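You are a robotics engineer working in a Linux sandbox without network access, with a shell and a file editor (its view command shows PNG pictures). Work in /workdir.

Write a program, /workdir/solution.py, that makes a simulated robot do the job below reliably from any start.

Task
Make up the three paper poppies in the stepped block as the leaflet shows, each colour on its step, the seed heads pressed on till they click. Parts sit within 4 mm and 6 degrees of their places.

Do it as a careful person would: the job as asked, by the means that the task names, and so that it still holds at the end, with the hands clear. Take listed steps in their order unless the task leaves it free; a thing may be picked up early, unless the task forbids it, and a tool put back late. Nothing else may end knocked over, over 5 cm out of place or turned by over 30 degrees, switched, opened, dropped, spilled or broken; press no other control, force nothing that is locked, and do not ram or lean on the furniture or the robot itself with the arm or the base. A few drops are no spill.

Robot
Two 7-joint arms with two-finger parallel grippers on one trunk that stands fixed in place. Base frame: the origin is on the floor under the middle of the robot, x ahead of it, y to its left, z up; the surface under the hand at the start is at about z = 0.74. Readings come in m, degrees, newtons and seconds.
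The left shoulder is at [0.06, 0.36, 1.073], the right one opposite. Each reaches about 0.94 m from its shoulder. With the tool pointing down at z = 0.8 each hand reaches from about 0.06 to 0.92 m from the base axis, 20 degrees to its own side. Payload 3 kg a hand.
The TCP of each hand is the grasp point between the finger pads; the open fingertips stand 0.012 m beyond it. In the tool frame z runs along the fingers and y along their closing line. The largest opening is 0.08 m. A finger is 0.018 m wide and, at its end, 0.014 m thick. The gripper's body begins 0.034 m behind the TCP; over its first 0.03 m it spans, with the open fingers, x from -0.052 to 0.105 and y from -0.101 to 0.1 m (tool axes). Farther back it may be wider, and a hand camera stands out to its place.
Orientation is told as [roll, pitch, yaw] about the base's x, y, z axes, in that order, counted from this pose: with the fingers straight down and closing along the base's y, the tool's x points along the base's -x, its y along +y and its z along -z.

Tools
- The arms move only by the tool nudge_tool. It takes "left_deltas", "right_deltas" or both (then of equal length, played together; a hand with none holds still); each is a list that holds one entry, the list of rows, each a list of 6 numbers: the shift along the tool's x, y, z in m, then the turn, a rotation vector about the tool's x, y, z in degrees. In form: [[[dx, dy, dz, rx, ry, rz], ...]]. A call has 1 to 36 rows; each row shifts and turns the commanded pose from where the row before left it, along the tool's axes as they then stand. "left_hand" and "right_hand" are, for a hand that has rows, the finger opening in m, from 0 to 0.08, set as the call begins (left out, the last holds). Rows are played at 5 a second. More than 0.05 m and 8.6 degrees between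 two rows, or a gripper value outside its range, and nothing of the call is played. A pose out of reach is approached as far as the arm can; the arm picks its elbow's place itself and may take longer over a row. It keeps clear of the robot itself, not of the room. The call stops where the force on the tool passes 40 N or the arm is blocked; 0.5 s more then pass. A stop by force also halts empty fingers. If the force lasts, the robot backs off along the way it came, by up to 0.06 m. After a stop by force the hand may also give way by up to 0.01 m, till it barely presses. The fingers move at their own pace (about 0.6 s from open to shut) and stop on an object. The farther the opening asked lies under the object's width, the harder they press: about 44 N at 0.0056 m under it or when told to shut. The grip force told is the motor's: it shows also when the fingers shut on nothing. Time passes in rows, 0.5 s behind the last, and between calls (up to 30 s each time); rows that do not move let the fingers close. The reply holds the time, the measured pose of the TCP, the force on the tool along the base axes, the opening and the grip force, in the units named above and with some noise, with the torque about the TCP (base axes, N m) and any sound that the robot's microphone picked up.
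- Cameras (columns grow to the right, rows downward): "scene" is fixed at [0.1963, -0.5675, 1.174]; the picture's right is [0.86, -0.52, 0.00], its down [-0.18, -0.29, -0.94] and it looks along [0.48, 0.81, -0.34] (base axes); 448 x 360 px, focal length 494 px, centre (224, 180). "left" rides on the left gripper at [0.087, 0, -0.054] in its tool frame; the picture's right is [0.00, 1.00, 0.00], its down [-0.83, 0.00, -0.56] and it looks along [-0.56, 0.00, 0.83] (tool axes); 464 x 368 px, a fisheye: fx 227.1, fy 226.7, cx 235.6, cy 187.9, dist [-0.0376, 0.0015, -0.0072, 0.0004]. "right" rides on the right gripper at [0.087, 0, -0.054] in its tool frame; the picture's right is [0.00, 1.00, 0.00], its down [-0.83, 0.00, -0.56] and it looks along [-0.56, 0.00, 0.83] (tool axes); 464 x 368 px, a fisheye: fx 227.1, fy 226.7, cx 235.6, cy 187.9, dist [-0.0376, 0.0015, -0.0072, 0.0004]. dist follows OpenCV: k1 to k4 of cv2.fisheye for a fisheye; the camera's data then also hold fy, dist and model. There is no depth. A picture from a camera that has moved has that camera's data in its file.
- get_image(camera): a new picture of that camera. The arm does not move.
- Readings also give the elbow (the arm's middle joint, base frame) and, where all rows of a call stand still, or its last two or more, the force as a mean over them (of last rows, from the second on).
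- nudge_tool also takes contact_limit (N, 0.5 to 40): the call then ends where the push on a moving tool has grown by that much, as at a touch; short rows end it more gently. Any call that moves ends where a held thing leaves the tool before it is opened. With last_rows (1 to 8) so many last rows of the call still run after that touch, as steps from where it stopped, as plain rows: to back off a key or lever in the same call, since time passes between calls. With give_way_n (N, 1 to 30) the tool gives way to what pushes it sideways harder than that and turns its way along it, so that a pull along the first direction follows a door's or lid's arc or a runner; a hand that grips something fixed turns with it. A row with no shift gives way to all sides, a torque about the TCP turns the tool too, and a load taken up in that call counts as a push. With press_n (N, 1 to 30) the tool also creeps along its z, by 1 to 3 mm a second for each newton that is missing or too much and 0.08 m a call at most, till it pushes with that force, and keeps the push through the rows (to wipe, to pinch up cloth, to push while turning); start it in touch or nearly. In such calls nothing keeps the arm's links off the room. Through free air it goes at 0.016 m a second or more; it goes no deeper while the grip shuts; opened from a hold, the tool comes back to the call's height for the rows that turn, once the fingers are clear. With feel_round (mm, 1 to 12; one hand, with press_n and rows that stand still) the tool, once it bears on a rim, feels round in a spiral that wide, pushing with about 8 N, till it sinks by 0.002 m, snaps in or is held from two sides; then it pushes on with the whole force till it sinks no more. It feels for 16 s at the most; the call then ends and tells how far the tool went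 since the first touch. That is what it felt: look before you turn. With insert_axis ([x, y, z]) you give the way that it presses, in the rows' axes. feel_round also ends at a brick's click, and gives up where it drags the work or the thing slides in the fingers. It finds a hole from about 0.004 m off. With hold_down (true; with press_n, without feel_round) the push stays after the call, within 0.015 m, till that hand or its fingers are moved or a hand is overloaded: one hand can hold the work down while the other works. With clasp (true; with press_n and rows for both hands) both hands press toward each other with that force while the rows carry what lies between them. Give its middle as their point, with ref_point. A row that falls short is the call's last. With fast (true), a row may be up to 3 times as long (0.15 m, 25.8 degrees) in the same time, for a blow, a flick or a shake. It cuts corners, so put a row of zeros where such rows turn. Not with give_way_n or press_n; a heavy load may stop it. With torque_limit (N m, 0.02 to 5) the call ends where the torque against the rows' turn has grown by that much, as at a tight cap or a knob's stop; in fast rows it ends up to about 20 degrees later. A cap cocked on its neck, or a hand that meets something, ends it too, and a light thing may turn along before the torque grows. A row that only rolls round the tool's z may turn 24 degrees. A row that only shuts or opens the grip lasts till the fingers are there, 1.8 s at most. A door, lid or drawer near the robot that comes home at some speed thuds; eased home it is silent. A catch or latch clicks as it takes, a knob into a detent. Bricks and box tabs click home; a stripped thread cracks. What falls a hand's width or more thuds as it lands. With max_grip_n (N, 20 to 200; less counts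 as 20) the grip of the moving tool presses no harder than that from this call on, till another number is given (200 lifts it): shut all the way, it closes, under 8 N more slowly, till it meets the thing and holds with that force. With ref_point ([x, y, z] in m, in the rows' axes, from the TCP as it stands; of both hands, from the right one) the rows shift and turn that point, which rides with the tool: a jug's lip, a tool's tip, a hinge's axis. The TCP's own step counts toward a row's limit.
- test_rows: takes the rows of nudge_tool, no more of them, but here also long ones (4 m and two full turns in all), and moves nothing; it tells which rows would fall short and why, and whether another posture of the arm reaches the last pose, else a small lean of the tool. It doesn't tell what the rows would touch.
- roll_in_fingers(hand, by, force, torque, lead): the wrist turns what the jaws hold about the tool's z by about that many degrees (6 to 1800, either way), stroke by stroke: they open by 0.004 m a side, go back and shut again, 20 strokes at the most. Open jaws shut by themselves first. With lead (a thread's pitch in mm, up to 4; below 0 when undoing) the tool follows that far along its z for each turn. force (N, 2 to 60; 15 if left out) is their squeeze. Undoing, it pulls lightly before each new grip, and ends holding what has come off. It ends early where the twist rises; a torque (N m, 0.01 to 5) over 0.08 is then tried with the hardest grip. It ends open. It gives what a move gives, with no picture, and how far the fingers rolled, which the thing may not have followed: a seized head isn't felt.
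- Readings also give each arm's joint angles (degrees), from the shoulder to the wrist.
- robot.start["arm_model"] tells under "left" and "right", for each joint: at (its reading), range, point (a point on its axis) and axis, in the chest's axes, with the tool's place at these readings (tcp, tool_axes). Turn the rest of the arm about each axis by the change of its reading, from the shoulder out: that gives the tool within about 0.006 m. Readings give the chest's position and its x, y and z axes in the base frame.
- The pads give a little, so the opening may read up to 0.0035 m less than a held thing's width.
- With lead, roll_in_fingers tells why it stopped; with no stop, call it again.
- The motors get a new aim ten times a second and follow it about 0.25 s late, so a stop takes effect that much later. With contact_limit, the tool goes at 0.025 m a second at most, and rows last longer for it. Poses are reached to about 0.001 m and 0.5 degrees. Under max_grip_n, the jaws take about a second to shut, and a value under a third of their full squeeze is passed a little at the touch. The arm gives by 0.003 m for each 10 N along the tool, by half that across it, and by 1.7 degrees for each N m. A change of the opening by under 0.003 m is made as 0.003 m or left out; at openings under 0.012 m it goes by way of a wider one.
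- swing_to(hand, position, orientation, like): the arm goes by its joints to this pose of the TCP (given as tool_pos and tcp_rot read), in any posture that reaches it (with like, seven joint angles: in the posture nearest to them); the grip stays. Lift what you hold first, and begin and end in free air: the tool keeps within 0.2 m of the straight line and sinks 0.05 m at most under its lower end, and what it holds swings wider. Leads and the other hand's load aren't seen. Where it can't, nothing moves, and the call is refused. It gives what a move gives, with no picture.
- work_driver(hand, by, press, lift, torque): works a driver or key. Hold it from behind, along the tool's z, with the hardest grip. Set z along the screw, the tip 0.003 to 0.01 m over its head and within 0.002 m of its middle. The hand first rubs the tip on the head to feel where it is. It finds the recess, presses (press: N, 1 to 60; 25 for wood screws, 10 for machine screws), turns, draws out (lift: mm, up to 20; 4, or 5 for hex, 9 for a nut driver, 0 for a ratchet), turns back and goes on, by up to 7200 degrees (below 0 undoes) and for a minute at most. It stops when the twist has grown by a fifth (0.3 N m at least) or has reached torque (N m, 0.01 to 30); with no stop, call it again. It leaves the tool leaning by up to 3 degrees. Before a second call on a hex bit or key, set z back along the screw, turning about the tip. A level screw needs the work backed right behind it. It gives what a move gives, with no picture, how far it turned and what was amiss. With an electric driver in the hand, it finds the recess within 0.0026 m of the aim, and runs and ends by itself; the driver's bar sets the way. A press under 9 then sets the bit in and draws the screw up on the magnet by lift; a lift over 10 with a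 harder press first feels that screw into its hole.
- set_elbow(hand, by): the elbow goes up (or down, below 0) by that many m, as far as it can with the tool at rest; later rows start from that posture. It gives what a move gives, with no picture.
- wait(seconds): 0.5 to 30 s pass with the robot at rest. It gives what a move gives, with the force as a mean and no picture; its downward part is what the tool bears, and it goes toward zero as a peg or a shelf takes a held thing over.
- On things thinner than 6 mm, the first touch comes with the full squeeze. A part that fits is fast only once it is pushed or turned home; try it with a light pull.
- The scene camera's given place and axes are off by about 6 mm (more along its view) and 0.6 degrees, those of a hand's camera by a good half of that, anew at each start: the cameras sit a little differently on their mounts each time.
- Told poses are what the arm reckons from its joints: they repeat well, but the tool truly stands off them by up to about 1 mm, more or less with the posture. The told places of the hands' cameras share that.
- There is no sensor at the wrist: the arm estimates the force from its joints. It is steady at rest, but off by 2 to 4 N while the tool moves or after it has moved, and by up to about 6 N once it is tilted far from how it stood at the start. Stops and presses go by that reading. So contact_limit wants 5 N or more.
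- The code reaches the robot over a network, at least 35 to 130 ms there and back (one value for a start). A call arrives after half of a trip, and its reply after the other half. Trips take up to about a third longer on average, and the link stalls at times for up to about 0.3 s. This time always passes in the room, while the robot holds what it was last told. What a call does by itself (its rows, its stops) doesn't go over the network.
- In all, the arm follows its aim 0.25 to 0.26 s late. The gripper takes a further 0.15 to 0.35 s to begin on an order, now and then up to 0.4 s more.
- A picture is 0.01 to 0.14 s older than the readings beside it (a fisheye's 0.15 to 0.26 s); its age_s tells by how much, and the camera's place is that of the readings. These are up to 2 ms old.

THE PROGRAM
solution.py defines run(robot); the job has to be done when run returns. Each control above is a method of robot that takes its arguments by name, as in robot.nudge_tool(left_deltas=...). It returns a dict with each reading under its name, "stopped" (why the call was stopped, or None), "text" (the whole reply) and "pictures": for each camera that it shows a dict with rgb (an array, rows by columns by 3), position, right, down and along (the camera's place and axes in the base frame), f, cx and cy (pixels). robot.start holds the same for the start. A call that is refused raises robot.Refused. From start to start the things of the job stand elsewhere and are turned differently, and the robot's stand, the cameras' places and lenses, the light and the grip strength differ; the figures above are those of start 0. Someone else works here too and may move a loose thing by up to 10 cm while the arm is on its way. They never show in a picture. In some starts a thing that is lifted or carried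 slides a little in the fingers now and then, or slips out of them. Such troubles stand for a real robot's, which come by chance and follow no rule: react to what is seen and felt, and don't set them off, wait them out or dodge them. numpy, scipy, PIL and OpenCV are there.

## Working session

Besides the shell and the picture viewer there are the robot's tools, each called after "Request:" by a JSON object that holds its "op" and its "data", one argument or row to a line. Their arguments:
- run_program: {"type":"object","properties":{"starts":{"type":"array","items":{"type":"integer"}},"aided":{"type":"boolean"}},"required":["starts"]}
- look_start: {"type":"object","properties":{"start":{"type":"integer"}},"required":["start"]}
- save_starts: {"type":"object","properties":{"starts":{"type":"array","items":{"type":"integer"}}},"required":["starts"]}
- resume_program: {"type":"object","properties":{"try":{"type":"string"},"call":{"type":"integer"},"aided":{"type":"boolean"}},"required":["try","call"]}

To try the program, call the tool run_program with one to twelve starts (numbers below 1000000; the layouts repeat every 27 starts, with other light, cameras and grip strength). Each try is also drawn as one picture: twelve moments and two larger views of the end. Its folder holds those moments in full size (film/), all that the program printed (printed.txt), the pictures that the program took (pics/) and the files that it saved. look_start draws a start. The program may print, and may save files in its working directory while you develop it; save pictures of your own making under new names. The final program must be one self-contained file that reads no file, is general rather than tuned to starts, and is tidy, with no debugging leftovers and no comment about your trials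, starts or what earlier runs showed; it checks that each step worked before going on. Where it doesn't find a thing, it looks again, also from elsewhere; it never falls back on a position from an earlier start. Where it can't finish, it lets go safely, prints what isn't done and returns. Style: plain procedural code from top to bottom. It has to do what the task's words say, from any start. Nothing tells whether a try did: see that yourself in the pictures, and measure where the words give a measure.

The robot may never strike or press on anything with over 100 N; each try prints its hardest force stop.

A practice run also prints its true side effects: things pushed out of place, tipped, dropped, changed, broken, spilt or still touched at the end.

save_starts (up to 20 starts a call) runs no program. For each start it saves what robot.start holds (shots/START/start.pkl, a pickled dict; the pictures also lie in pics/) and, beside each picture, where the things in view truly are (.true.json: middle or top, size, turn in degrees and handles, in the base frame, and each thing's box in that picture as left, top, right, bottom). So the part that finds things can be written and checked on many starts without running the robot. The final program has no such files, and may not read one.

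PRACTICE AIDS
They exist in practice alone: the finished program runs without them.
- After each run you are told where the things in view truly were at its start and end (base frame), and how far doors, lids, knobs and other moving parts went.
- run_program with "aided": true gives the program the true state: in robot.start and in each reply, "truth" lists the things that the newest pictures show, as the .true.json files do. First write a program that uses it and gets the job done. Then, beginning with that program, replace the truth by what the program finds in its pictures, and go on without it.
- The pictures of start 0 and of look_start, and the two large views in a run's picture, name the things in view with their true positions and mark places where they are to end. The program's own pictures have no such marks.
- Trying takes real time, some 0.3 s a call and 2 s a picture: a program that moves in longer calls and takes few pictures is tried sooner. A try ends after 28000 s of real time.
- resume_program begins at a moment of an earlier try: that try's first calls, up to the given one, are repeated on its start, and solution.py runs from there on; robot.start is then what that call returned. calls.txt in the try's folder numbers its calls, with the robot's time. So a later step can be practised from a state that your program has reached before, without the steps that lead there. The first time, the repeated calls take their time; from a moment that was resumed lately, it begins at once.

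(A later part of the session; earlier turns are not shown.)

```bash
cd /workdir; cat dev/p5.py
```

```text
# ---------------------------------------------------------------- the survey

SURVEY = {'left': [(0.42, 0.3, 0), (0.42, 0.55, 0), (0.74, 0.55, 0), (0.79, 0.42, 180), (0.78, 0.14, 180),
                   (0.7, 0.2, 0), (0.42, 0.08, 0)],
          'right': [(0.42, -0.15, 0), (0.6, 0.0, 0), (0.78, -0.12, 180), (0.74, -0.15, 0)]}
FOUND = 0.38


def in_hand(job):
    """The held part as a thing in the room, in a list that is empty if nothing is held."""
    held = job['held']
    return [{'kind': held['kind'], 'pose': tool(job, held['hand']) @ held['pose']}] if held else []


def look_round(job, shift, sideways):
    """Views from both hands all over the table; a hand that holds a part stays that much higher."""
    views = []
    for hand, places in SURVEY.items():
        park(job, OTHER[hand])
        held = job['held'] if job['held'] and job['held']['hand'] == hand else None
        lift = facts(held['kind'])['grip'] if held else 0
        shots = []
        for x, y, yaw in places:
            axes = tool_axes(-SIDE[hand] * (yaw + (90 - yaw) * sideways))
            travel(job, hand, frame([x + shift[0] - 0.5 * lift, y + shift[1], 1.05 + lift], axes))
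            shots.append((snapshot(job, hand), tool(job, hand), in_hand(job)))
        if hand not in job['mount']:
            pictures = [shot[0] for shot in shots]
            job['wood'][hand] = np.median(pictures[0]['rgb'][20:200, 90:380], (0, 1))
            job['mount'][hand], match = camera_mount(pictures, job['wood'][hand])
            if match < FOUND:
                job['mount'][hand] = CAMERA
        views += [hide_things(view_of(job, hand, picture, pose, opening_of(job, hand)), things)
                  for picture, pose, things in shots]
    return views


def still_needed(job):
    kinds = [kind for step in range(3) for kind in recipe(step)[len(job['built'][step]):]]
    for thing in in_hand(job):
        kinds.remove(thing['kind'])
    return kinds


def without_flowers(job, views):
    built = [thing for step in range(3) for thing in flower(job, step, job['built'][step])]
    return [hide_things(view, built) for view in views]


def find_block(job, views):
    """The block's pose, or None. It is looked for first where it was, since flowers hide much of it."""
    guesses = [pose for pose, _ in detect('block', views) if pose[0, 3] > 0.35]
    if 'block' in job:
        guesses = [job['block']] + [pose for pose in guesses if apart(pose, job['block']) < 0.15]
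    for guess in guesses:
        pose, match = fit_resting('block', guess, without_flowers({**job, 'block': guess}, nearest_views(views, guess)))
        if match > FOUND:
            return pose
    return None


def find_loose(job, views):
    """The parts that are still needed.

    Heads come last, since a well-lit leaf looks like a head on its end; one upside down looks like any dark hole,
    so it has to match better.
    """
    views = without_flowers(job, views)
    needed, parts = still_needed(job), []
    for kind in sorted(dict.fromkeys(needed), key=lambda kind: kind == 'head'):
        leaves = widened(relief(part for part in parts if part['kind'] == 'collar'), 1)
        found = []
        for pose, match in detect(kind, views, [part['pose'] for part in job['loose'] if part['kind'] == kind]):
            on_leaf = kind == 'head' and leaves[tuple(cells(middle(kind, pose)))] > 0
            needs = 0.65 if pose[2, 2] < -0.9 else FOUND
            if match > needs and not on_leaf and all(apart(pose, other) > 0.015 for other in found):
                found.append(pose)
        parts += [{'kind': kind, 'pose': pose} for pose in found[:needed.count(kind)]]
    return parts


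def survey(job):
    """Finds the block, the loose parts and what else is in the way; looks from elsewhere while some are missing."""
    views = []
    for shift, sideways in (((0, 0), 0), ((-0.06, -0.05), 0.5), ((-0.03, 0.05), 1)):
        views += look_round(job, shift, sideways)
        block = find_block(job, views)
        if block is not None:
            job['block'] = block
            job['loose'] = find_loose(job, views)
            if len(job['loose']) == len(still_needed(job)):
                break
    if block is None:
        raise Trouble('the block is not to be seen')
    job.setdefault('builder', 'left' if job['block'][1, 3] > 0 else 'right')
    stems = sorted((part['pose'][:3, 3] for part in job['loose'] if part['kind'] == 'stem'), key=lambda foot: foot[1])
    if len(stems) == 3:
        rack = frame([*stems[1][:2], TABLE], turn('z', heading(stems[2] - stems[0])))
        job['fixtures'] = [{'kind': 'rack', 'pose': rack}]
    job['unknown'] = unknown_things(views, things_there(job))
    job['bare'] = from_above(views, 'table', 0) > 0
    job['surveyed'] = True


# ---------------------------------------------------------------- taking parts up and setting them down

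def close_look(part, views):
    """The pose of a loose part from close views."""
    kind, pose = part['kind'], part['pose']
    guesses = [pose]
    if len(views) == 1:
        guesses += resting_guesses(kind, middle(kind, pose)[:2], heading(pose[:3, 2 if kind == 'head' else 0]))
    found, match = max((fit_resting(kind, guess, views, 12) for guess in guesses), key=lambda tried: tried[1])
    if match < FOUND or np.linalg.norm(middle(kind, found) - middle(kind, pose)) > 0.015:
        raise Trouble(f'the {kind} is not where it was')
    return found


def nearest_grasp(part, like, for_building):
    return min((pose for pose, _ in grasps(part, for_building)),
               key=lambda pose: np.linalg.norm(pose[:3, :3] - like[:3, :3]))


def holds(job):
    least, most = facts(job['held']['kind'])['holding']
    return least < opening_of(job, job['held']['hand']) < most


def check_hold(job):
    if not holds(job):
        raise Trouble(f"the {job['held']['kind']} is not in the hand")


def take_up(job, part, rated, for_building):
    """Takes a loose part with the first of the rated grasps that the arm reaches; the hand stays empty if none."""
    kind, how = part['kind'], facts(part['kind'])
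    for _, hand, planned in rated[:12]:
        park(job, OTHER[hand])
        if in_reach(job, hand, planned):
            break
    else:
        return
    job['tried'].append(planned)
    travel(job, hand, shifted(planned, UP * 0.04), opening=how['free'], max_grip_n=how['force'])
    views = [look(job, hand)]
    part['pose'] = close_look(part, views)
    grasp = nearest_grasp(part, planned, for_building)
    if max(angle(grasp[:3, k], planned[:3, k]) for k in (1, 2)) > 20:
        return
    move(job, hand, shifted(grasp, UP * 0.034))
    if feel_to(job, hand, grasp) > 0.003:
        raise Trouble(f'something is in the way at the {kind}')
    views.append(look(job, hand))
    part['pose'] = close_look(part, views)
    settle(job, hand, frame(nearest_grasp(part, grasp, for_building)[:3, 3], grasp[:3, :3]))
    width = set_fingers(job, hand, how['shut'], how['force'])
    if not how['holding'][0] < width < how['holding'][1]:
        set_fingers(job, hand, how['free'])
        raise Trouble(f'the fingers missed the {kind}')
    job['tried'].pop()
    job['loose'] = [other for other in job['loose'] if other is not part]
    job['held'] = {'kind': kind, 'hand': hand, 'pose': np.linalg.inv(tool(job, hand)) @ part['pose'],
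                   'rested': part['pose'], 'taken_at': tool(job, hand), 'for_building': for_building}
    move(job, hand, shifted(tool(job, hand), UP * 0.04), step=0.01)
    check_hold(job)


def let_go(job, spot):
    """Lowers the held part till the tool is at this pose, and leaves it there."""
    hand, how = job['held']['hand'], facts(job['held']['kind'])
    travel(job, hand, shifted(spot, UP * 0.03))
    check_hold(job)
    if feel_to(job, hand, shifted(spot, UP * 0.001)) > 0.012:
        job['surveyed'] = False
        raise Trouble('the spot is not free')
    set_fingers(job, hand, how['free'])
    job['held'] = None
    move(job, hand, shifted(spot, UP * 0.045), step=0.015)


def set_down(job):
    """Puts the held part on a free spot; a head that stood on end is tipped, so that it comes to lie."""
    held = job['held']
    part = {'kind': held['kind'], 'pose': held['rested']}
    if on_end(part):
        pivot = frame(middle('head', held['rested']), held['taken_at'][:3, :3])
        part['pose'] = pivot @ frame(rotation=turn('y', -50)) @ np.linalg.inv(pivot) @ held['rested']
    park(job, OTHER[held['hand']])
    spot = free_spot(job, held['hand'], part, held['pose'])
    job['tried'].append(spot)
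    let_go(job, spot)
    job['tried'].pop()
    part['pose'] = spot @ held['pose']
    job['loose'].append(part)
    part['pose'] = close_look(part, [look(job, held['hand'])])


def relocate(job, part):
    job['moves'][part['kind']] += 1
    take_up(job, part, rated_grasps(job, part, surroundings(things_there(job, part)), False), False)
    if job['held']:
        set_down(job)


def make_room(job, kind):
    """Moves the parts to free spots that could not be taken up well where they lie."""
    for part in list(job['loose']):
        if job['moves'][part['kind']] < 6 and should_move(job, part, part['kind'] == kind):
            relocate(job, part)


def fetch(job, kind, step):
    """Takes up the handiest part of a kind for building; if none can be taken so, moves one."""
    choices = [(part, building_grasps(job, part, step)) for part in job['loose'] if part['kind'] == kind]
    if not choices:
        raise Trouble(f'no {kind} is to be seen')
    choices.sort(key=lambda choice: -choice[1][0][0] if choice[1] else np.inf)
    for part, rated in choices:
        pose = part['pose']
        take_up(job, part, rated, True)
        if job['held'] or part['pose'] is not pose:
            return
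    if kind != 'stem':
        relocate(job, choices[0][0])


# ---------------------------------------------------------------- building

PLANTED = [(lathe((4.3, 24), (4.3, 112)), 'green'), *SHAPES['stem'][1:]]
SPIRAL = np.array([turn('z', 137.5 * k) @ [0.65 * (k % 16) ** 0.5, 0, 0] for k in range(48)])


def tipped(a, b):
    """The least rotation that brings direction a to direction b."""
    return Rotation.align_vectors([b], [a])[0].as_matrix()


def squared(kind, pose):
    """A part's pose in the hand once the pads have centred it."""
    point = carry(pose, UP * facts(kind)['grip'])
    return frame(point * [1, 0, 1], tipped(pose[:3, 2], pose[:3, 2] * [1, 0, 1])) @ frame(-point) @ pose


def measure_hold(job, views, slide=1):
    """Fits the held part in the hand's own axes: it may have slid, swung or spun between the pads."""
    held = job['held']
    kind = held['kind']
    views = [{**view, 'pose': job['mount'][held['hand']]} for view in without_flowers(job, views)]
    last, shape = squared(kind, held['pose']), SHAPES[kind]
    grip = frame(carry(last, UP * facts(kind)['grip']))
    spins = (0,) if kind in ('stem', 'head') else (-10, 0, 10)
    twist = np.array([0.3, 1.5, max(spins) / 2])
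    pose, match = fit(shape, last, views, np.array([0.3, 0.3, slide]), twist, about=grip, reach=10)
    if match < 0.5:
        guesses = [grip @ frame([0, 0, drop], turn('zy', [spin, swing])) @ np.linalg.inv(grip) @ last
                   for drop in (0, 0.004, 0.008) for swing in (-8, 0, 8) for spin in spins]
        other, better = best_fit(shape, guesses, views, np.array([1, 0.3, 2]), 2 * twist, about=grip)
        if better > match + 0.25:
            pose, match = other, better
    if match < 0.3:
        raise Trouble(f'the {kind} does not sit in the hand as it should')
    held['pose'] = pose


def hand_over(job):
    """The other hand holds the head by its black end; the builder takes it by the top."""
    taker = job['builder']
    giver = OTHER[taker]
    park(job, taker)
    travel(job, giver, frame((0.45, 0, 1.0), tool_axes(-90 * SIDE[giver], -45)))
    check_hold(job)
    measure_hold(job, [look(job, giver)])
    head = in_hand(job)[0]['pose']
    axes = tool_axes(-90 * SIDE[taker], -45)
    grasp = frame(carry(head, HEAD_TO_PRESS[:3, 3]), tipped(axes[:, 2], -head[:3, 2]) @ axes)
    views = []
    for aside in (-0.02, 0.02):
        move(job, taker, grasp @ frame([0, aside, -0.045]), opening=0.034)
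        views.append(look(job, taker))
    head, match = fit(PALE_END, head, views, 2, 0.5, about=grasp, reach=10)
    if match < 0.15:
        raise Trouble('the head is not seen in the other hand')
    grasp = frame(carry(head, HEAD_TO_PRESS[:3, 3]), grasp[:3, :3])
    settle(job, taker, grasp @ frame([0, 0, -0.018]))
    if feel_to(job, taker, grasp) > 0.003 or not 0.013 < set_fingers(job, taker, 0, 200) < 0.02:
        set_fingers(job, taker, 0.034)
        move(job, taker, grasp @ frame([0, 0, -0.08]), step=0.02)
        raise Trouble('the fingers missed the head')
    job['held'].update(hand=taker, pose=np.linalg.inv(tool(job, taker)) @ head)
    set_fingers(job, giver, 0.034)
    move(job, taker, grasp @ frame([0, 0, -0.08]), step=0.02)
    check_hold(job)
    park(job, giver)


def find_mouth(job, step, views):
    """Where the next part has to enter: the step's hole, or the tip of the stem that stands in it."""
    built = job['built'][step]
    if not built:
        block, match = fit_resting('block', job['block'], views)
        if match > FOUND:
            job['block'] = block
            hole = frame(carry(block, HOLES[step]))
            pose, match = fit([(lathe((4.7, 0)), 'hole')], hole, views, np.array([1, 1, 0.3]), 0, reach=4)
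        point = np.zeros(3)
    elif len(built) < 3:
        shape = PLANTED + [(carry(frame(UP * 0.05), SHAPES['collar'][0][0]), 'green')] * (len(built) - 1)
        pose, match = fit(shape, seat_of(job, 'stem', step), views, np.array([1.5, 1.5, 0.4]), np.array([1, 1, 0]))
        point = UP * PARTS['collar']['meets']
    else:
        guesses = [seat_of(job, built[2], step, spin=spin) for spin in (0, 24, 48)]
        pose, match = best_fit(SHAPES[built[2]][:-1], guesses, views, np.array([3, 3, 0.4]), np.array([1, 1, 20]),
                               about=frame(seat_of(job, 'head', step, 'meets')[:3, 3]))
        point = UP * (PARTS['large']['meets'] - PARTS['large']['seat'])
    if match < 0.4:
        job['surveyed'] = False
        raise Trouble(f'the {COLOURS[step]} flower is not where it was')
    return carry(pose, point)


def clicked(job):
    return any('snap' in sound or 'click' in sound for sound in job['heard'])


def press_home(job, hand, top):
    """Presses a head on with the shut fingertips, in small steps till it clicks, and eases off."""
    touch = frame(top + UP * 0.012, tool(job, hand)[:3, :3])
    set_fingers(job, hand, 0)
    move(job, hand, shifted(touch, UP * 0.02))
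    settle(job, hand, shifted(touch, UP * 0.006))
    resting = job['reply'][hand + '_contact_force'][2]

    def push(by):
        pose = tool(job, hand)
        goal = shifted(pose, [*(top[:2] - pose[:2, 3]) / 2, -by])
        play(job, hand, rows_through(hand, [pose, goal], 0.0015) + STILL * 2)
        job['aim'][hand] = tool(job, hand)
        return job['reply'][hand + '_contact_force'][2] - resting

    for _ in range(20):
        force = push(0.002)
        if clicked(job) or force > 34 or tool(job, hand)[2, 3] < touch[2, 3] - 0.008:
            break
    for _ in range(8):
        if force > 2:
            force = push(-0.004)
    move(job, hand, shifted(touch, UP * 0.035), step=0.01, opening=0.03)
    return clicked(job)


def off_turn(job, kind, step, pose):
    """Degrees by which a part has to be turned on its stem to sit as the leaflet shows; stems and heads are round."""
    if kind in ('stem', 'head'):
        return 0
    seats = [seat_of(job, kind, step, spin=spin) for spin in facts(kind)['spins']]
    return min((heading(pose[:3, :3].T @ seat[:3, 0]) for seat in seats), key=abs)


def check_seated(job, kind, step):
    """The pose of a part that should sit on its stem, from two places over it, or else from a third."""
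    outer, hand = recipe(step)[2] if kind.startswith('small') else kind, job['builder']
    shape = {'stem': PLANTED, 'head': PALE_END}.get(outer, SHAPES[outer])
    seat, above = seat_of(job, outer, step), job['aim'][hand]
    guesses = [seat_of(job, outer, step, spin=spin) for spin in (0, 24, -24)]
    views = [look(job, hand)]
    for aside in (-0.025, 0.025):
        move(job, hand, above @ frame([0, aside, 0]))
        views = [views[-1], look(job, hand)]
        pose, match = best_fit(shape, guesses, views, np.array([2, 2, 2]), np.array([2, 2, 15]))
        if match > 0.4 and np.linalg.norm(pose[:3, 3] - seat[:3, 3]) < 0.006 and angle(pose[:3, 2], UP) < 8:
            pose, shows = (pose, 1) if kind == outer else inner_cup(pose, views)
            if shows > 0.025:
                return pose
    raise Trouble(f'the {kind} does not sit on the {COLOURS[step]} flower')


def set_straight(job, part, step, release, axis):
    """Turns back a part that has spun as it was let go. The hand grips again at that height, a collar by the stem."""
    kind, hand, how = part['kind'], job['builder'], facts(part['kind'])
    around = surroundings(things_there(job, but_step=step))
    for _ in range(4):
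        miss = off_turn(job, kind, step, part['pose'])
        if abs(miss) < 3.2:
            return
        ways = [[spun(release, axis, aside + by) for by in (0, miss)] for aside in (0, -15, 15, -30, 30, -45, 45)]
        ratings = [min(rate(job, hand, pose, how['loose'], around) for pose in way) for way in ways]
        start, end = ways[np.argmax(np.round(ratings))]
        move(job, hand, shifted(start, UP * 0.045))
        if feel_to(job, hand, shifted(start, -UP * 0.0013)) > 0.003:
            raise Trouble(f'something is in the way at the {kind}')
        try:
            set_fingers(job, hand, how['shut'], how['force'])
            move(job, hand, shifted(start, UP * 0.003), shifted(end, UP * 0.003), step=0.01)
            settle(job, hand, end)
        finally:
            set_fingers(job, hand, how['loose'])
        move(job, hand, shifted(end, UP * 0.045), step=0.01)
        part['pose'] = check_seated(job, kind, step)
    if abs(off_turn(job, kind, step, part['pose'])) > 5:
        job['undone'].append(f'the {kind} of the {COLOURS[step]} flower is not turned as the leaflet shows')


def sight(job, step, entry, slide):
    """Measures the held part and finds its mouth, from two places over it."""
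    held = job['held']
    hand = held['hand']
    over = shifted(entry, UP * 0.026) @ np.linalg.inv(squared(held['kind'], held['pose']))
    views = []
    for aside in (-0.025, 0.025):
        go = travel if apart(tool(job, hand), over) > 0.03 or tool(job, hand)[2, 3] > CRUISE - 0.01 else move
        go(job, hand, over @ frame([0, aside, 0]))
        views.append(look(job, hand))
    check_hold(job)
    measure_hold(job, views, slide)
    return find_mouth(job, step, [hide_things(view, [{**held, 'pose': view['tool'] @ held['pose']}]) for view in views])


def foot(job):
    return in_hand(job)[0]['pose'][:3, 3]


def steer(job, point):
    """Shifts the held part's foot to a point; that may take a few goes, since the wrist sticks a little."""
    hand = job['held']['hand']
    for _ in range(3):
        if np.linalg.norm((point - foot(job)) * [1, 1, 0.3]) > 0.35 * MM:
            move(job, hand, shifted(job['aim'][hand], point - foot(job)), step=0.01)


def slip_on(job, step, mouth, offsets):
    """Tries to lower the held part from over its mouth to where it is let go; returns whether it got there.

    At the tight place it is only pushed 4 mm on, which the arm's give turns into a light tap if it is off.
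    The tap tells the foot's true height, and the next one is made at the next offset.
    A cup must hang free when it is let go, or it spins what it bears on: so its rise from the table counts too.
    """
    held = job['held']
    hand, how = held['hand'], facts(held['kind'])
    tight, end = (mouth + UP * (how[place] - how['meets']) for place in ('tight', 'let_go'))
    rise = HOLES[step, 2] - PARTS['stem']['meets'] + how['let_go']
    lowest = held['taken_at'][2, 3] + rise if held['kind'].startswith(CUPS) else TABLE

    def lower_to(height):
        drop = min(foot(job)[2] - height, tool(job, hand)[2, 3] - lowest)
        feel_to(job, hand, shifted(job['aim'][hand], -UP * drop))
        return foot(job)[2] - height < 0.004

    if how['tight'] < how['meets'] and not lower_to(tight[2] + 0.003):
        return False
    for offset in offsets:
        steer(job, tight + offset + UP * 0.003)
        over = job['aim'][hand]
        pushed = shifted(over, UP * (tight[2] - 0.004 - foot(job)[2]))
        stopped = play(job, hand, rows_through(hand, [over, pushed], 0.002) + STILL * 2)
        job['aim'][hand] = tool(job, hand) if stopped else pushed
        if foot(job)[2] < tight[2] - 0.002 and lower_to(end[2]):
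            return True
        early = foot(job)[2] - tight[2]
        if stopped or not holds(job) or not -0.005 < early < 0.008:
            break
        held['pose'] = shifted(held['pose'], -early * UP @ tool(job, hand)[:3, :3])
        move(job, hand, shifted(over, UP * early), step=0.01)
    return False


def put_on(job, step):
    held = job['held']
    kind, hand, how = held['kind'], held['hand'], facts(held['kind'])
    rating, spin = best_spin(job, kind, step, held['pose'], surroundings(things_there(job, but_step=step)))
    if rating == -np.inf:
        held['for_building'] = kind in ('stem', 'head')
        raise Trouble(f'the hand cannot bring the {kind} to its place')
    entry, (rounds, taps) = seat_of(job, kind, step, 'meets', spin), how['taps']
    park(job, OTHER[hand])
    job['heard'].clear()
    for k in range(rounds):
        mouth = sight(job, step, entry, 0.3 if k else 1)
        over = frame(mouth + UP * 0.003, entry[:3, :3]) @ np.linalg.inv(held['pose'])
        move(job, hand, shifted(over, UP * 0.015))
        move(job, hand, over, step=0.01)
        if slip_on(job, step, mouth, how['play'] * SPIRAL[k * taps:][:taps]):
            break
        move(job, hand, shifted(tool(job, hand), UP * (mouth[2] + 0.02 - foot(job)[2])), step=0.01)
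    else:
        held['for_building'] = kind in ('stem', 'head')
        raise Trouble(f'the {kind} does not go on')
    check_hold(job)
    if len(job['built'][step]) < 3:
        measure_hold(job, [look(job, hand)])
        if np.linalg.norm((foot(job) - mouth)[:2]) > 0.006:
            raise Trouble(f'the {kind} went past its place')
    miss = off_turn(job, kind, step, in_hand(job)[0]['pose'])
    if abs(miss) > 1.5:
        move(job, hand, spun(job['aim'][hand], foot(job), miss))
    release, axis = tool(job, hand), foot(job)
    set_fingers(job, hand, how['loose'])
    job['held'] = None
    move(job, hand, shifted(release, UP * 0.045), step=0.01)
    pose = check_seated(job, kind, step)
    job['built'][step].append(kind)
    set_straight(job, {'kind': kind, 'pose': pose}, step, release, axis)
    if kind == 'head':
        top = mouth + UP * (0.0305 + how['seat'] + 0.0015 - how['meets'])
        if not any(press_home(job, hand, top) for _ in range(2)):
            job['undone'].append(f'the head of the {COLOURS[step]} flower did not click')


def add_part(job, kind, step, ahead):
    if not job['surveyed']:
        survey(job)
    if job['held'] and not job['held']['for_building']:
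        set_down(job)
    for _ in range(3):
        if not job['held'] and ahead:
            make_room(job, kind)
        if not job['held']:
            fetch(job, kind, step)
    if not job['held']:
        raise Trouble(f'no hand can get at the {kind}')
    if job['held']['hand'] != job['builder']:
        hand_over(job)
    put_on(job, step)


def recover(job):
    """Lifts the hands clear after a trouble. With nothing in hand, the table has to be looked over anew."""
    for hand in SIDE:
        head_for(job, hand, [aloft(hand, tool(job, hand))], 0.015)
    if job['held'] and not holds(job):
        job['held'] = None
    if not job['held']:
        job['surveyed'] = False


def build(job, kind, step):
    """Adds a part, with new attempts after troubles; returns whether it is on."""
    for attempt in range(6):
        try:
            add_part(job, kind, step, attempt < 3)
            return True
        except (Trouble, job['robot'].Refused) as trouble:
            print(f'{kind}: {trouble}')
            recover(job)
            if kind in job['built'][step]:
                job['undone'].append(f'the {kind} of the {COLOURS[step]} flower may not be home')
                return True
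    return False


def clear_away(job):
    """Puts back what is still held, and takes the hands out of the way."""
    try:
        if job['held']:
            park(job, OTHER[job['held']['hand']])
            let_go(job, job['held']['taken_at'])
        for hand in SIDE:
            park(job, hand)
    except (Trouble, job['robot'].Refused) as trouble:
        job['undone'].append(f'the hands are not clear: {trouble}')


def run(robot):
    job = {'robot': robot, 'reply': robot.start, 'heard': [], 'mount': {}, 'wood': {}, 'surveyed': False,
           'loose': [], 'fixtures': [], 'unknown': [], 'tried': [], 'held': None, 'moves': Counter(),
           'built': [[], [], []], 'undone': []}
    job['aim'] = {hand: tool(job, hand) for hand in SIDE}
    for layer, step in ((layer, step) for layer in range(5) for step in (2, 1, 0)):
        kind = recipe(step)[layer]
        if not build(job, kind, step):
            job['undone'].append(f'the {kind} of the {COLOURS[step]} flower is not on, nor what comes after it')
            break
    clear_away(job)
    print('Not done: ' + '; '.join(job['undone']) if job['undone'] else 'The three poppies are made up.')
```

```bash
cd /workdir; cat dev/p1.py dev/p3.py
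```

```text
"""Makes up three paper poppies in the stepped block.

Things are found with the hand cameras, by fitting their outlines to the pictures.
Poses are 4 x 4 matrices; a part's own z runs up its axis from its foot.
"""
from collections import Counter
from itertools import product

import cv2
import numpy as np
from scipy.spatial.transform import Rotation

MM = 0.001
TABLE = 0.74
UP = np.array([0.0, 0.0, 1.0])


# ---------------------------------------------------------------- geometry

def frame(position=(0, 0, 0), rotation=np.eye(3)):
    pose = np.eye(4)
    pose[:3, :3], pose[:3, 3] = rotation, position
    return pose


def turn(axes, degrees):
    return Rotation.from_euler(axes, degrees, degrees=True).as_matrix()


def carry(pose, points):
    return np.asarray(points, float) @ pose[:3, :3].T + pose[:3, 3]


def shifted(pose, by):
    return frame(pose[:3, 3] + by, pose[:3, :3])


def spun(pose, point, degrees):
    """The pose, turned about the vertical through a point."""
    return frame(point, turn('z', degrees)) @ frame(-point) @ pose


def unit(vectors):
    return vectors / (np.linalg.norm(vectors, axis=-1, keepdims=True) + 1e-12)


def heading(vector):
    return np.degrees(np.arctan2(vector[1], vector[0]))


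def angle(a, b):
    return np.degrees(np.arccos(np.clip(unit(a) @ unit(b), -1, 1)))


def apart(a, b):
    """Level distance between two poses."""
    return np.linalg.norm(a[:2, 3] - b[:2, 3])


def tool_axes(yaw, pitch=0):
    """Fingers down at pitch 0; a positive pitch raises the camera's side."""
    return turn('xyz', [0, pitch, yaw]) @ np.diag([-1.0, 1.0, -1.0])


# ---------------------------------------------------------------- shapes: lists of (convex piece, colour)

def lathe(*profile):
    """Points of a turned body, from (radius, height) pairs in mm."""
    a = np.radians(np.arange(0, 360, 15))
    return np.vstack([np.c_[r * np.cos(a), r * np.sin(a), np.full(len(a), z)] for r, z in profile]) * MM


def box(xs, ys, zs):
    return np.array([(x, y, z) for x in xs for y in ys for z in zs], float) * MM


def cup_shape(colour, petals, rim, top, belly):
    along = np.linspace(-1, 1, 9)
    a, radius = np.pi / petals * along, rim - 0.06 * rim * along ** 2 + 0.3 * along
    edge = np.c_[radius * np.cos(a), radius * np.sin(a), top - 3.9 * along ** 2 - along] * MM
    petal = np.vstack([edge, lathe((11, 0), *belly)])
    wall = [(petal @ turn('z', -360 / petals * (k + 0.055)), colour) for k in range(petals)]
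    return wall + [(lathe((2.6, 8)), 'hole')]


def pad_shape(opening):
    half = opening / MM / 2
    pad = np.vstack([box((-9, 9), (half + 0.8, half + 9.3), (-4.8,)), box((-9, 9), (half, half + 9.4), (10.1,)),
                     box((-6.5, 6.5), (half,), (1.5, 6))])
    return [(pad, 'dark'), (pad * [1, -1, 1], 'dark')]


def finger_pieces(opening):
    half = opening / MM / 2
    bend = box((-9, 9), (half + 8, half + 15), (-5,))
    knee = box((-10, 10), (half + 20, half + 28), (-18,))
    tip = np.vstack([box((-9, 9), (half, half + 14), (11,)), box((-9, 9), (half, half + 15), (-5,))])
    finger = [tip, np.vstack([bend, knee]), np.vstack([knee, box((-13, 13), (half + 14, half + 32), (-34,))])]
    return finger + [piece * [1, -1, 1] for piece in finger]


CAMERA = frame((0.0867, 0, -0.0536), turn('y', -34.22) @ turn('z', 90))
PALM = [box((-20, 20), (y, y + 20), (-34, -45)) for y in range(-100, 100, 20)]
COLOURS = ('orange', 'yellow', 'pink')
STEP_TOPS = (54, 42, 30)
HOLES = np.array([(94 * (k - 1), 0, top) for k, top in enumerate(STEP_TOPS)]) * MM
LEAF = np.array([(x, side * y, z) for side in (1, -1) for x, y, z in
                 ((8, 3.4, 4.2), (26, 11.4, 13.4), (32, 10.4, 15.9), (38, 5.8, 18.4), (42.8, 0, 19.8))]) * MM
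SHAPES = {
    'block': [(box((-141, 94 * k - 47), (-35.8, 35.8), (0, top)), 'grey') for k, top in enumerate(STEP_TOPS)]
             + [(lathe((4.7, 0)) + hole, 'hole') for hole in HOLES],
    'rack': [(box((-82, 82), (-24, 24), (0, 26)), None)],
    'stem': [(lathe((3.8, 0), (4.3, 0.5), (4.3, 112)), 'green'), (lathe((4.3, 43.5), (7.5, 48), (7.5, 50)), 'green'),
             (lathe((2.5, 112), (2.5, 137)), None)],
    'collar': [(lathe((9, 0), (9, 19.8)), 'green'), (LEAF, 'green'), (LEAF * [-1, 1, 1], 'green'),
               (lathe((4.8, 19.8)), 'hole')],
    'head': [(lathe((8.5, 0.2), (10, 9), (10.6, 18.4)), 'dark'),
             (lathe((8.8, 18.4), (8.7, 22), (8.3, 27), (7.6, 30.6)), 'pale')],
    **{'large ' + colour: cup_shape(colour, 5, 41.3, 29, ((24, 7), (34, 16))) for colour in COLOURS},
    **{'small ' + colour: cup_shape(colour, 4, 28.3, 27, ((21, 7), (24.5, 16))) for colour in COLOURS},
}
PALE_END = SHAPES['head'][1:]


# ---------------------------------------------------------------- moving and looking

SIDE = {'left': 1, 'right': -1}
OTHER = {'left': 'right', 'right': 'left'}
REST = {'left': (0.4, 0.65, 1.05), 'right': (0.42, -0.5, 1.05)}
CRUISE = 1.03
STILL = [[0.0] * 6]


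class Trouble(Exception):
    """A step did not go as planned."""


def shoulder(hand):
    return np.array([0.06, 0.36 * SIDE[hand], 1.073])


def tool(job, hand):
    return frame(job['reply'][hand + '_tool_pos'], turn('xyz', job['reply'][hand + '_tcp_rot']) @ tool_axes(0))


def opening_of(job, hand):
    return job['reply'][hand + '_opening']


def bearing(hand, pose):
    return heading(pose[:3, 3] - shoulder(hand))


def wrist_turn(hand, pose):
    """Degrees by which the wrist is turned from the middle of its range."""
    return (heading(pose[:3, 1]) - bearing(hand, pose) + 45 * SIDE[hand] + 90) % 360 - 180


def forearm(hand, pose):
    """Points under the wrist and the forearm, and how much farther the arm could stretch."""
    wrist = carry(pose, [0, 0, -0.207])
    back = shoulder(hand) - wrist
    joint = wrist + 0.088 * unit(back - (back @ pose[:3, 2]) * pose[:3, 2])
    span = np.linalg.norm(shoulder(hand) - joint)
    along = min((0.393 ** 2 + span ** 2 - 0.327 ** 2) / (2 * span), 0.393)
    elbow = joint + unit(shoulder(hand) - joint) * along + UP * (0.393 ** 2 - along ** 2) ** 0.5
    axis = np.vstack([np.linspace(wrist, joint, 5), np.linspace(joint, (joint + elbow) / 2, 9)])
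    return (axis[:, None] + lathe((50, -25), (25, -52))).reshape(-1, 3), 0.719 - span


def rows_through(hand, poses, step=0.045):
    """Rows along straight lines through these poses, turning the way round that the wrist can go."""
    path = poses[:1]
    for start, goal in zip(poses, poses[1:]):
        spin = wrist_turn(hand, goal) + bearing(hand, goal) - wrist_turn(hand, start) - bearing(hand, start)
        lean = Rotation.from_matrix((turn('z', spin) @ start[:3, :3]).T @ goal[:3, :3]).as_rotvec(degrees=True)
        shift = goal[:3, 3] - start[:3, 3]
        count = int(max(np.linalg.norm(shift) / step, (abs(spin) + np.linalg.norm(lean)) / 8)) + 1
        for t in np.arange(1, count + 1) / count:
            leaning = Rotation.from_rotvec(t * lean, degrees=True).as_matrix()
            path.append(frame(start[:3, 3] + t * shift, turn('z', t * spin) @ start[:3, :3] @ leaning))
    steps = [np.linalg.inv(a) @ b for a, b in zip(path, path[1:])]
    return [[*map(float, s[:3, 3]), *map(float, Rotation.from_matrix(s[:3, :3]).as_rotvec(degrees=True))]
            for s in steps]


def play(job, hand, rows, opening=None, **options):
    """Plays rows; returns why they were stopped, if they were."""
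    if opening is not None:
        options[hand + '_hand'] = opening
    for first in range(0, len(rows), 36):
        job['reply'] = job['robot'].nudge_tool(**{hand + '_deltas': [rows[first:first + 36]]}, **options)
        job['heard'] += [line for line in job['reply']['text'].splitlines() if line.startswith('heard')]
        if job['reply']['stopped']:
            break
    return job['reply']['stopped']


def set_fingers(job, hand, opening, force=20):
    play(job, hand, STILL * 7, opening, max_grip_n=force)
    return opening_of(job, hand)


def head_for(job, hand, poses, step, **options):
    """Goes through these poses; returns why it was stopped, and how far from the last it ended.

    Rows count from the commanded pose, which is not told: it is reckoned between the goal and the measured pose.
    """
    stopped = play(job, hand, rows_through(hand, [job['aim'][hand], *poses], step) + STILL, **options)
    goal, reached = poses[-1], tool(job, hand)
    miss = reached[:3, 3] - goal[:3, 3]
    twist = Rotation.from_matrix(reached[:3, :3] @ goal[:3, :3].T).as_rotvec()
    if stopped or np.linalg.norm(miss) > 0.004 or np.linalg.norm(twist) > 0.03:
        job['aim'][hand] = reached
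    else:
        job['aim'][hand] = frame(goal[:3, 3] + 0.4 * miss, Rotation.from_rotvec(0.4 * twist).as_matrix() @ goal[:3, :3])
    return stopped, np.linalg.norm(miss)


def move(job, hand, *poses, step=0.045, **options):
    """Moves through free air."""
    stopped, miss = head_for(job, hand, poses, step, **options)
    if stopped or miss > 0.015:
        raise Trouble(f'the {hand} hand did not get there: {stopped or "out of reach"}')
    return miss


def settle(job, hand, goal):
    for _ in range(4):
        if move(job, hand, goal, step=0.01) < 0.8 * MM:
            break


def feel_to(job, hand, goal):
    """Moves slowly till a touch, and returns how far from the goal that is. A stop that does not recur was none."""
    last = np.inf
    for limit in (6, 5, 5, 5):
        stopped, miss = head_for(job, hand, [goal], 0.004, contact_limit=limit)
        if not stopped or miss < 0.002 or last - miss < 0.002 or 'as much as was asked' not in stopped:
            break
        last = miss
        head_for(job, hand, [tool(job, hand) @ frame([0, 0, -0.001])], 0.004)
    return miss


def aloft(hand, pose):
    """The pose at travelling height, drawn in where it would stretch the arm out."""
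    high = shifted(pose, UP * max(CRUISE - pose[2, 3], 0))
    return shifted(high, unit(shoulder(hand) - high[:3, 3]) * max(0.01 - forearm(hand, high)[1], 0))


def unlock_elbow(job, hand):
    """An elbow that has gone past full stretch cannot bend by rows; it is swung back."""
    joints = job['reply'][hand + '_joint angles']
    if joints[3] < 27:
        high = aloft(hand, tool(job, hand))
        head_for(job, hand, [high], 0.03)
        job['reply'] = job['robot'].swing_to(hand=hand, position=high[:3, 3].tolist(),
                                             orientation=job['reply'][hand + '_tcp_rot'],
                                             like=[*joints[:3], 60, *joints[4:]])
        job['aim'][hand] = tool(job, hand)


def travel(job, hand, goal, **options):
    """Goes up, over and down, and keeps the elbow up."""
    unlock_elbow(job, hand)
    move(job, hand, aloft(hand, job['aim'][hand]), aloft(hand, goal), **options)
    if abs(job['reply'][hand + '_joint angles'][2]) > 20:
        job['reply'] = job['robot'].set_elbow(hand=hand, by=0.2)
    if goal[2, 3] < CRUISE:
        move(job, hand, goal, **({'contact_limit': 12} if crowding(job, hand, goal, 0.03) > 0.3 else {'step': 0.03}))


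def park(job, hand):
    rest = frame(REST[hand], tool_axes(0))
    if apart(tool(job, hand), rest) > 0.02:
        travel(job, hand, rest)


def in_reach(job, hand, pose):
    rows = rows_through(hand, [tool(job, hand), aloft(hand, tool(job, hand)), aloft(hand, pose), pose], 1)
    return len(rows) > 36 or 'every row is in reach' in job['robot'].test_rows(**{hand + '_deltas': [rows]})


def snapshot(job, hand):
    return job['robot'].get_image(camera=hand)['pictures'][hand]


def view_of(job, hand, picture, pose, opening):
    view = make_view(picture, pose @ job['mount'][hand], job['wood'][hand])
    view['tool'] = pose
    return hide(view, finger_pieces(opening) + PALM, pose)


def look(job, hand):
    return view_of(job, hand, snapshot(job, hand), tool(job, hand), opening_of(job, hand))
```

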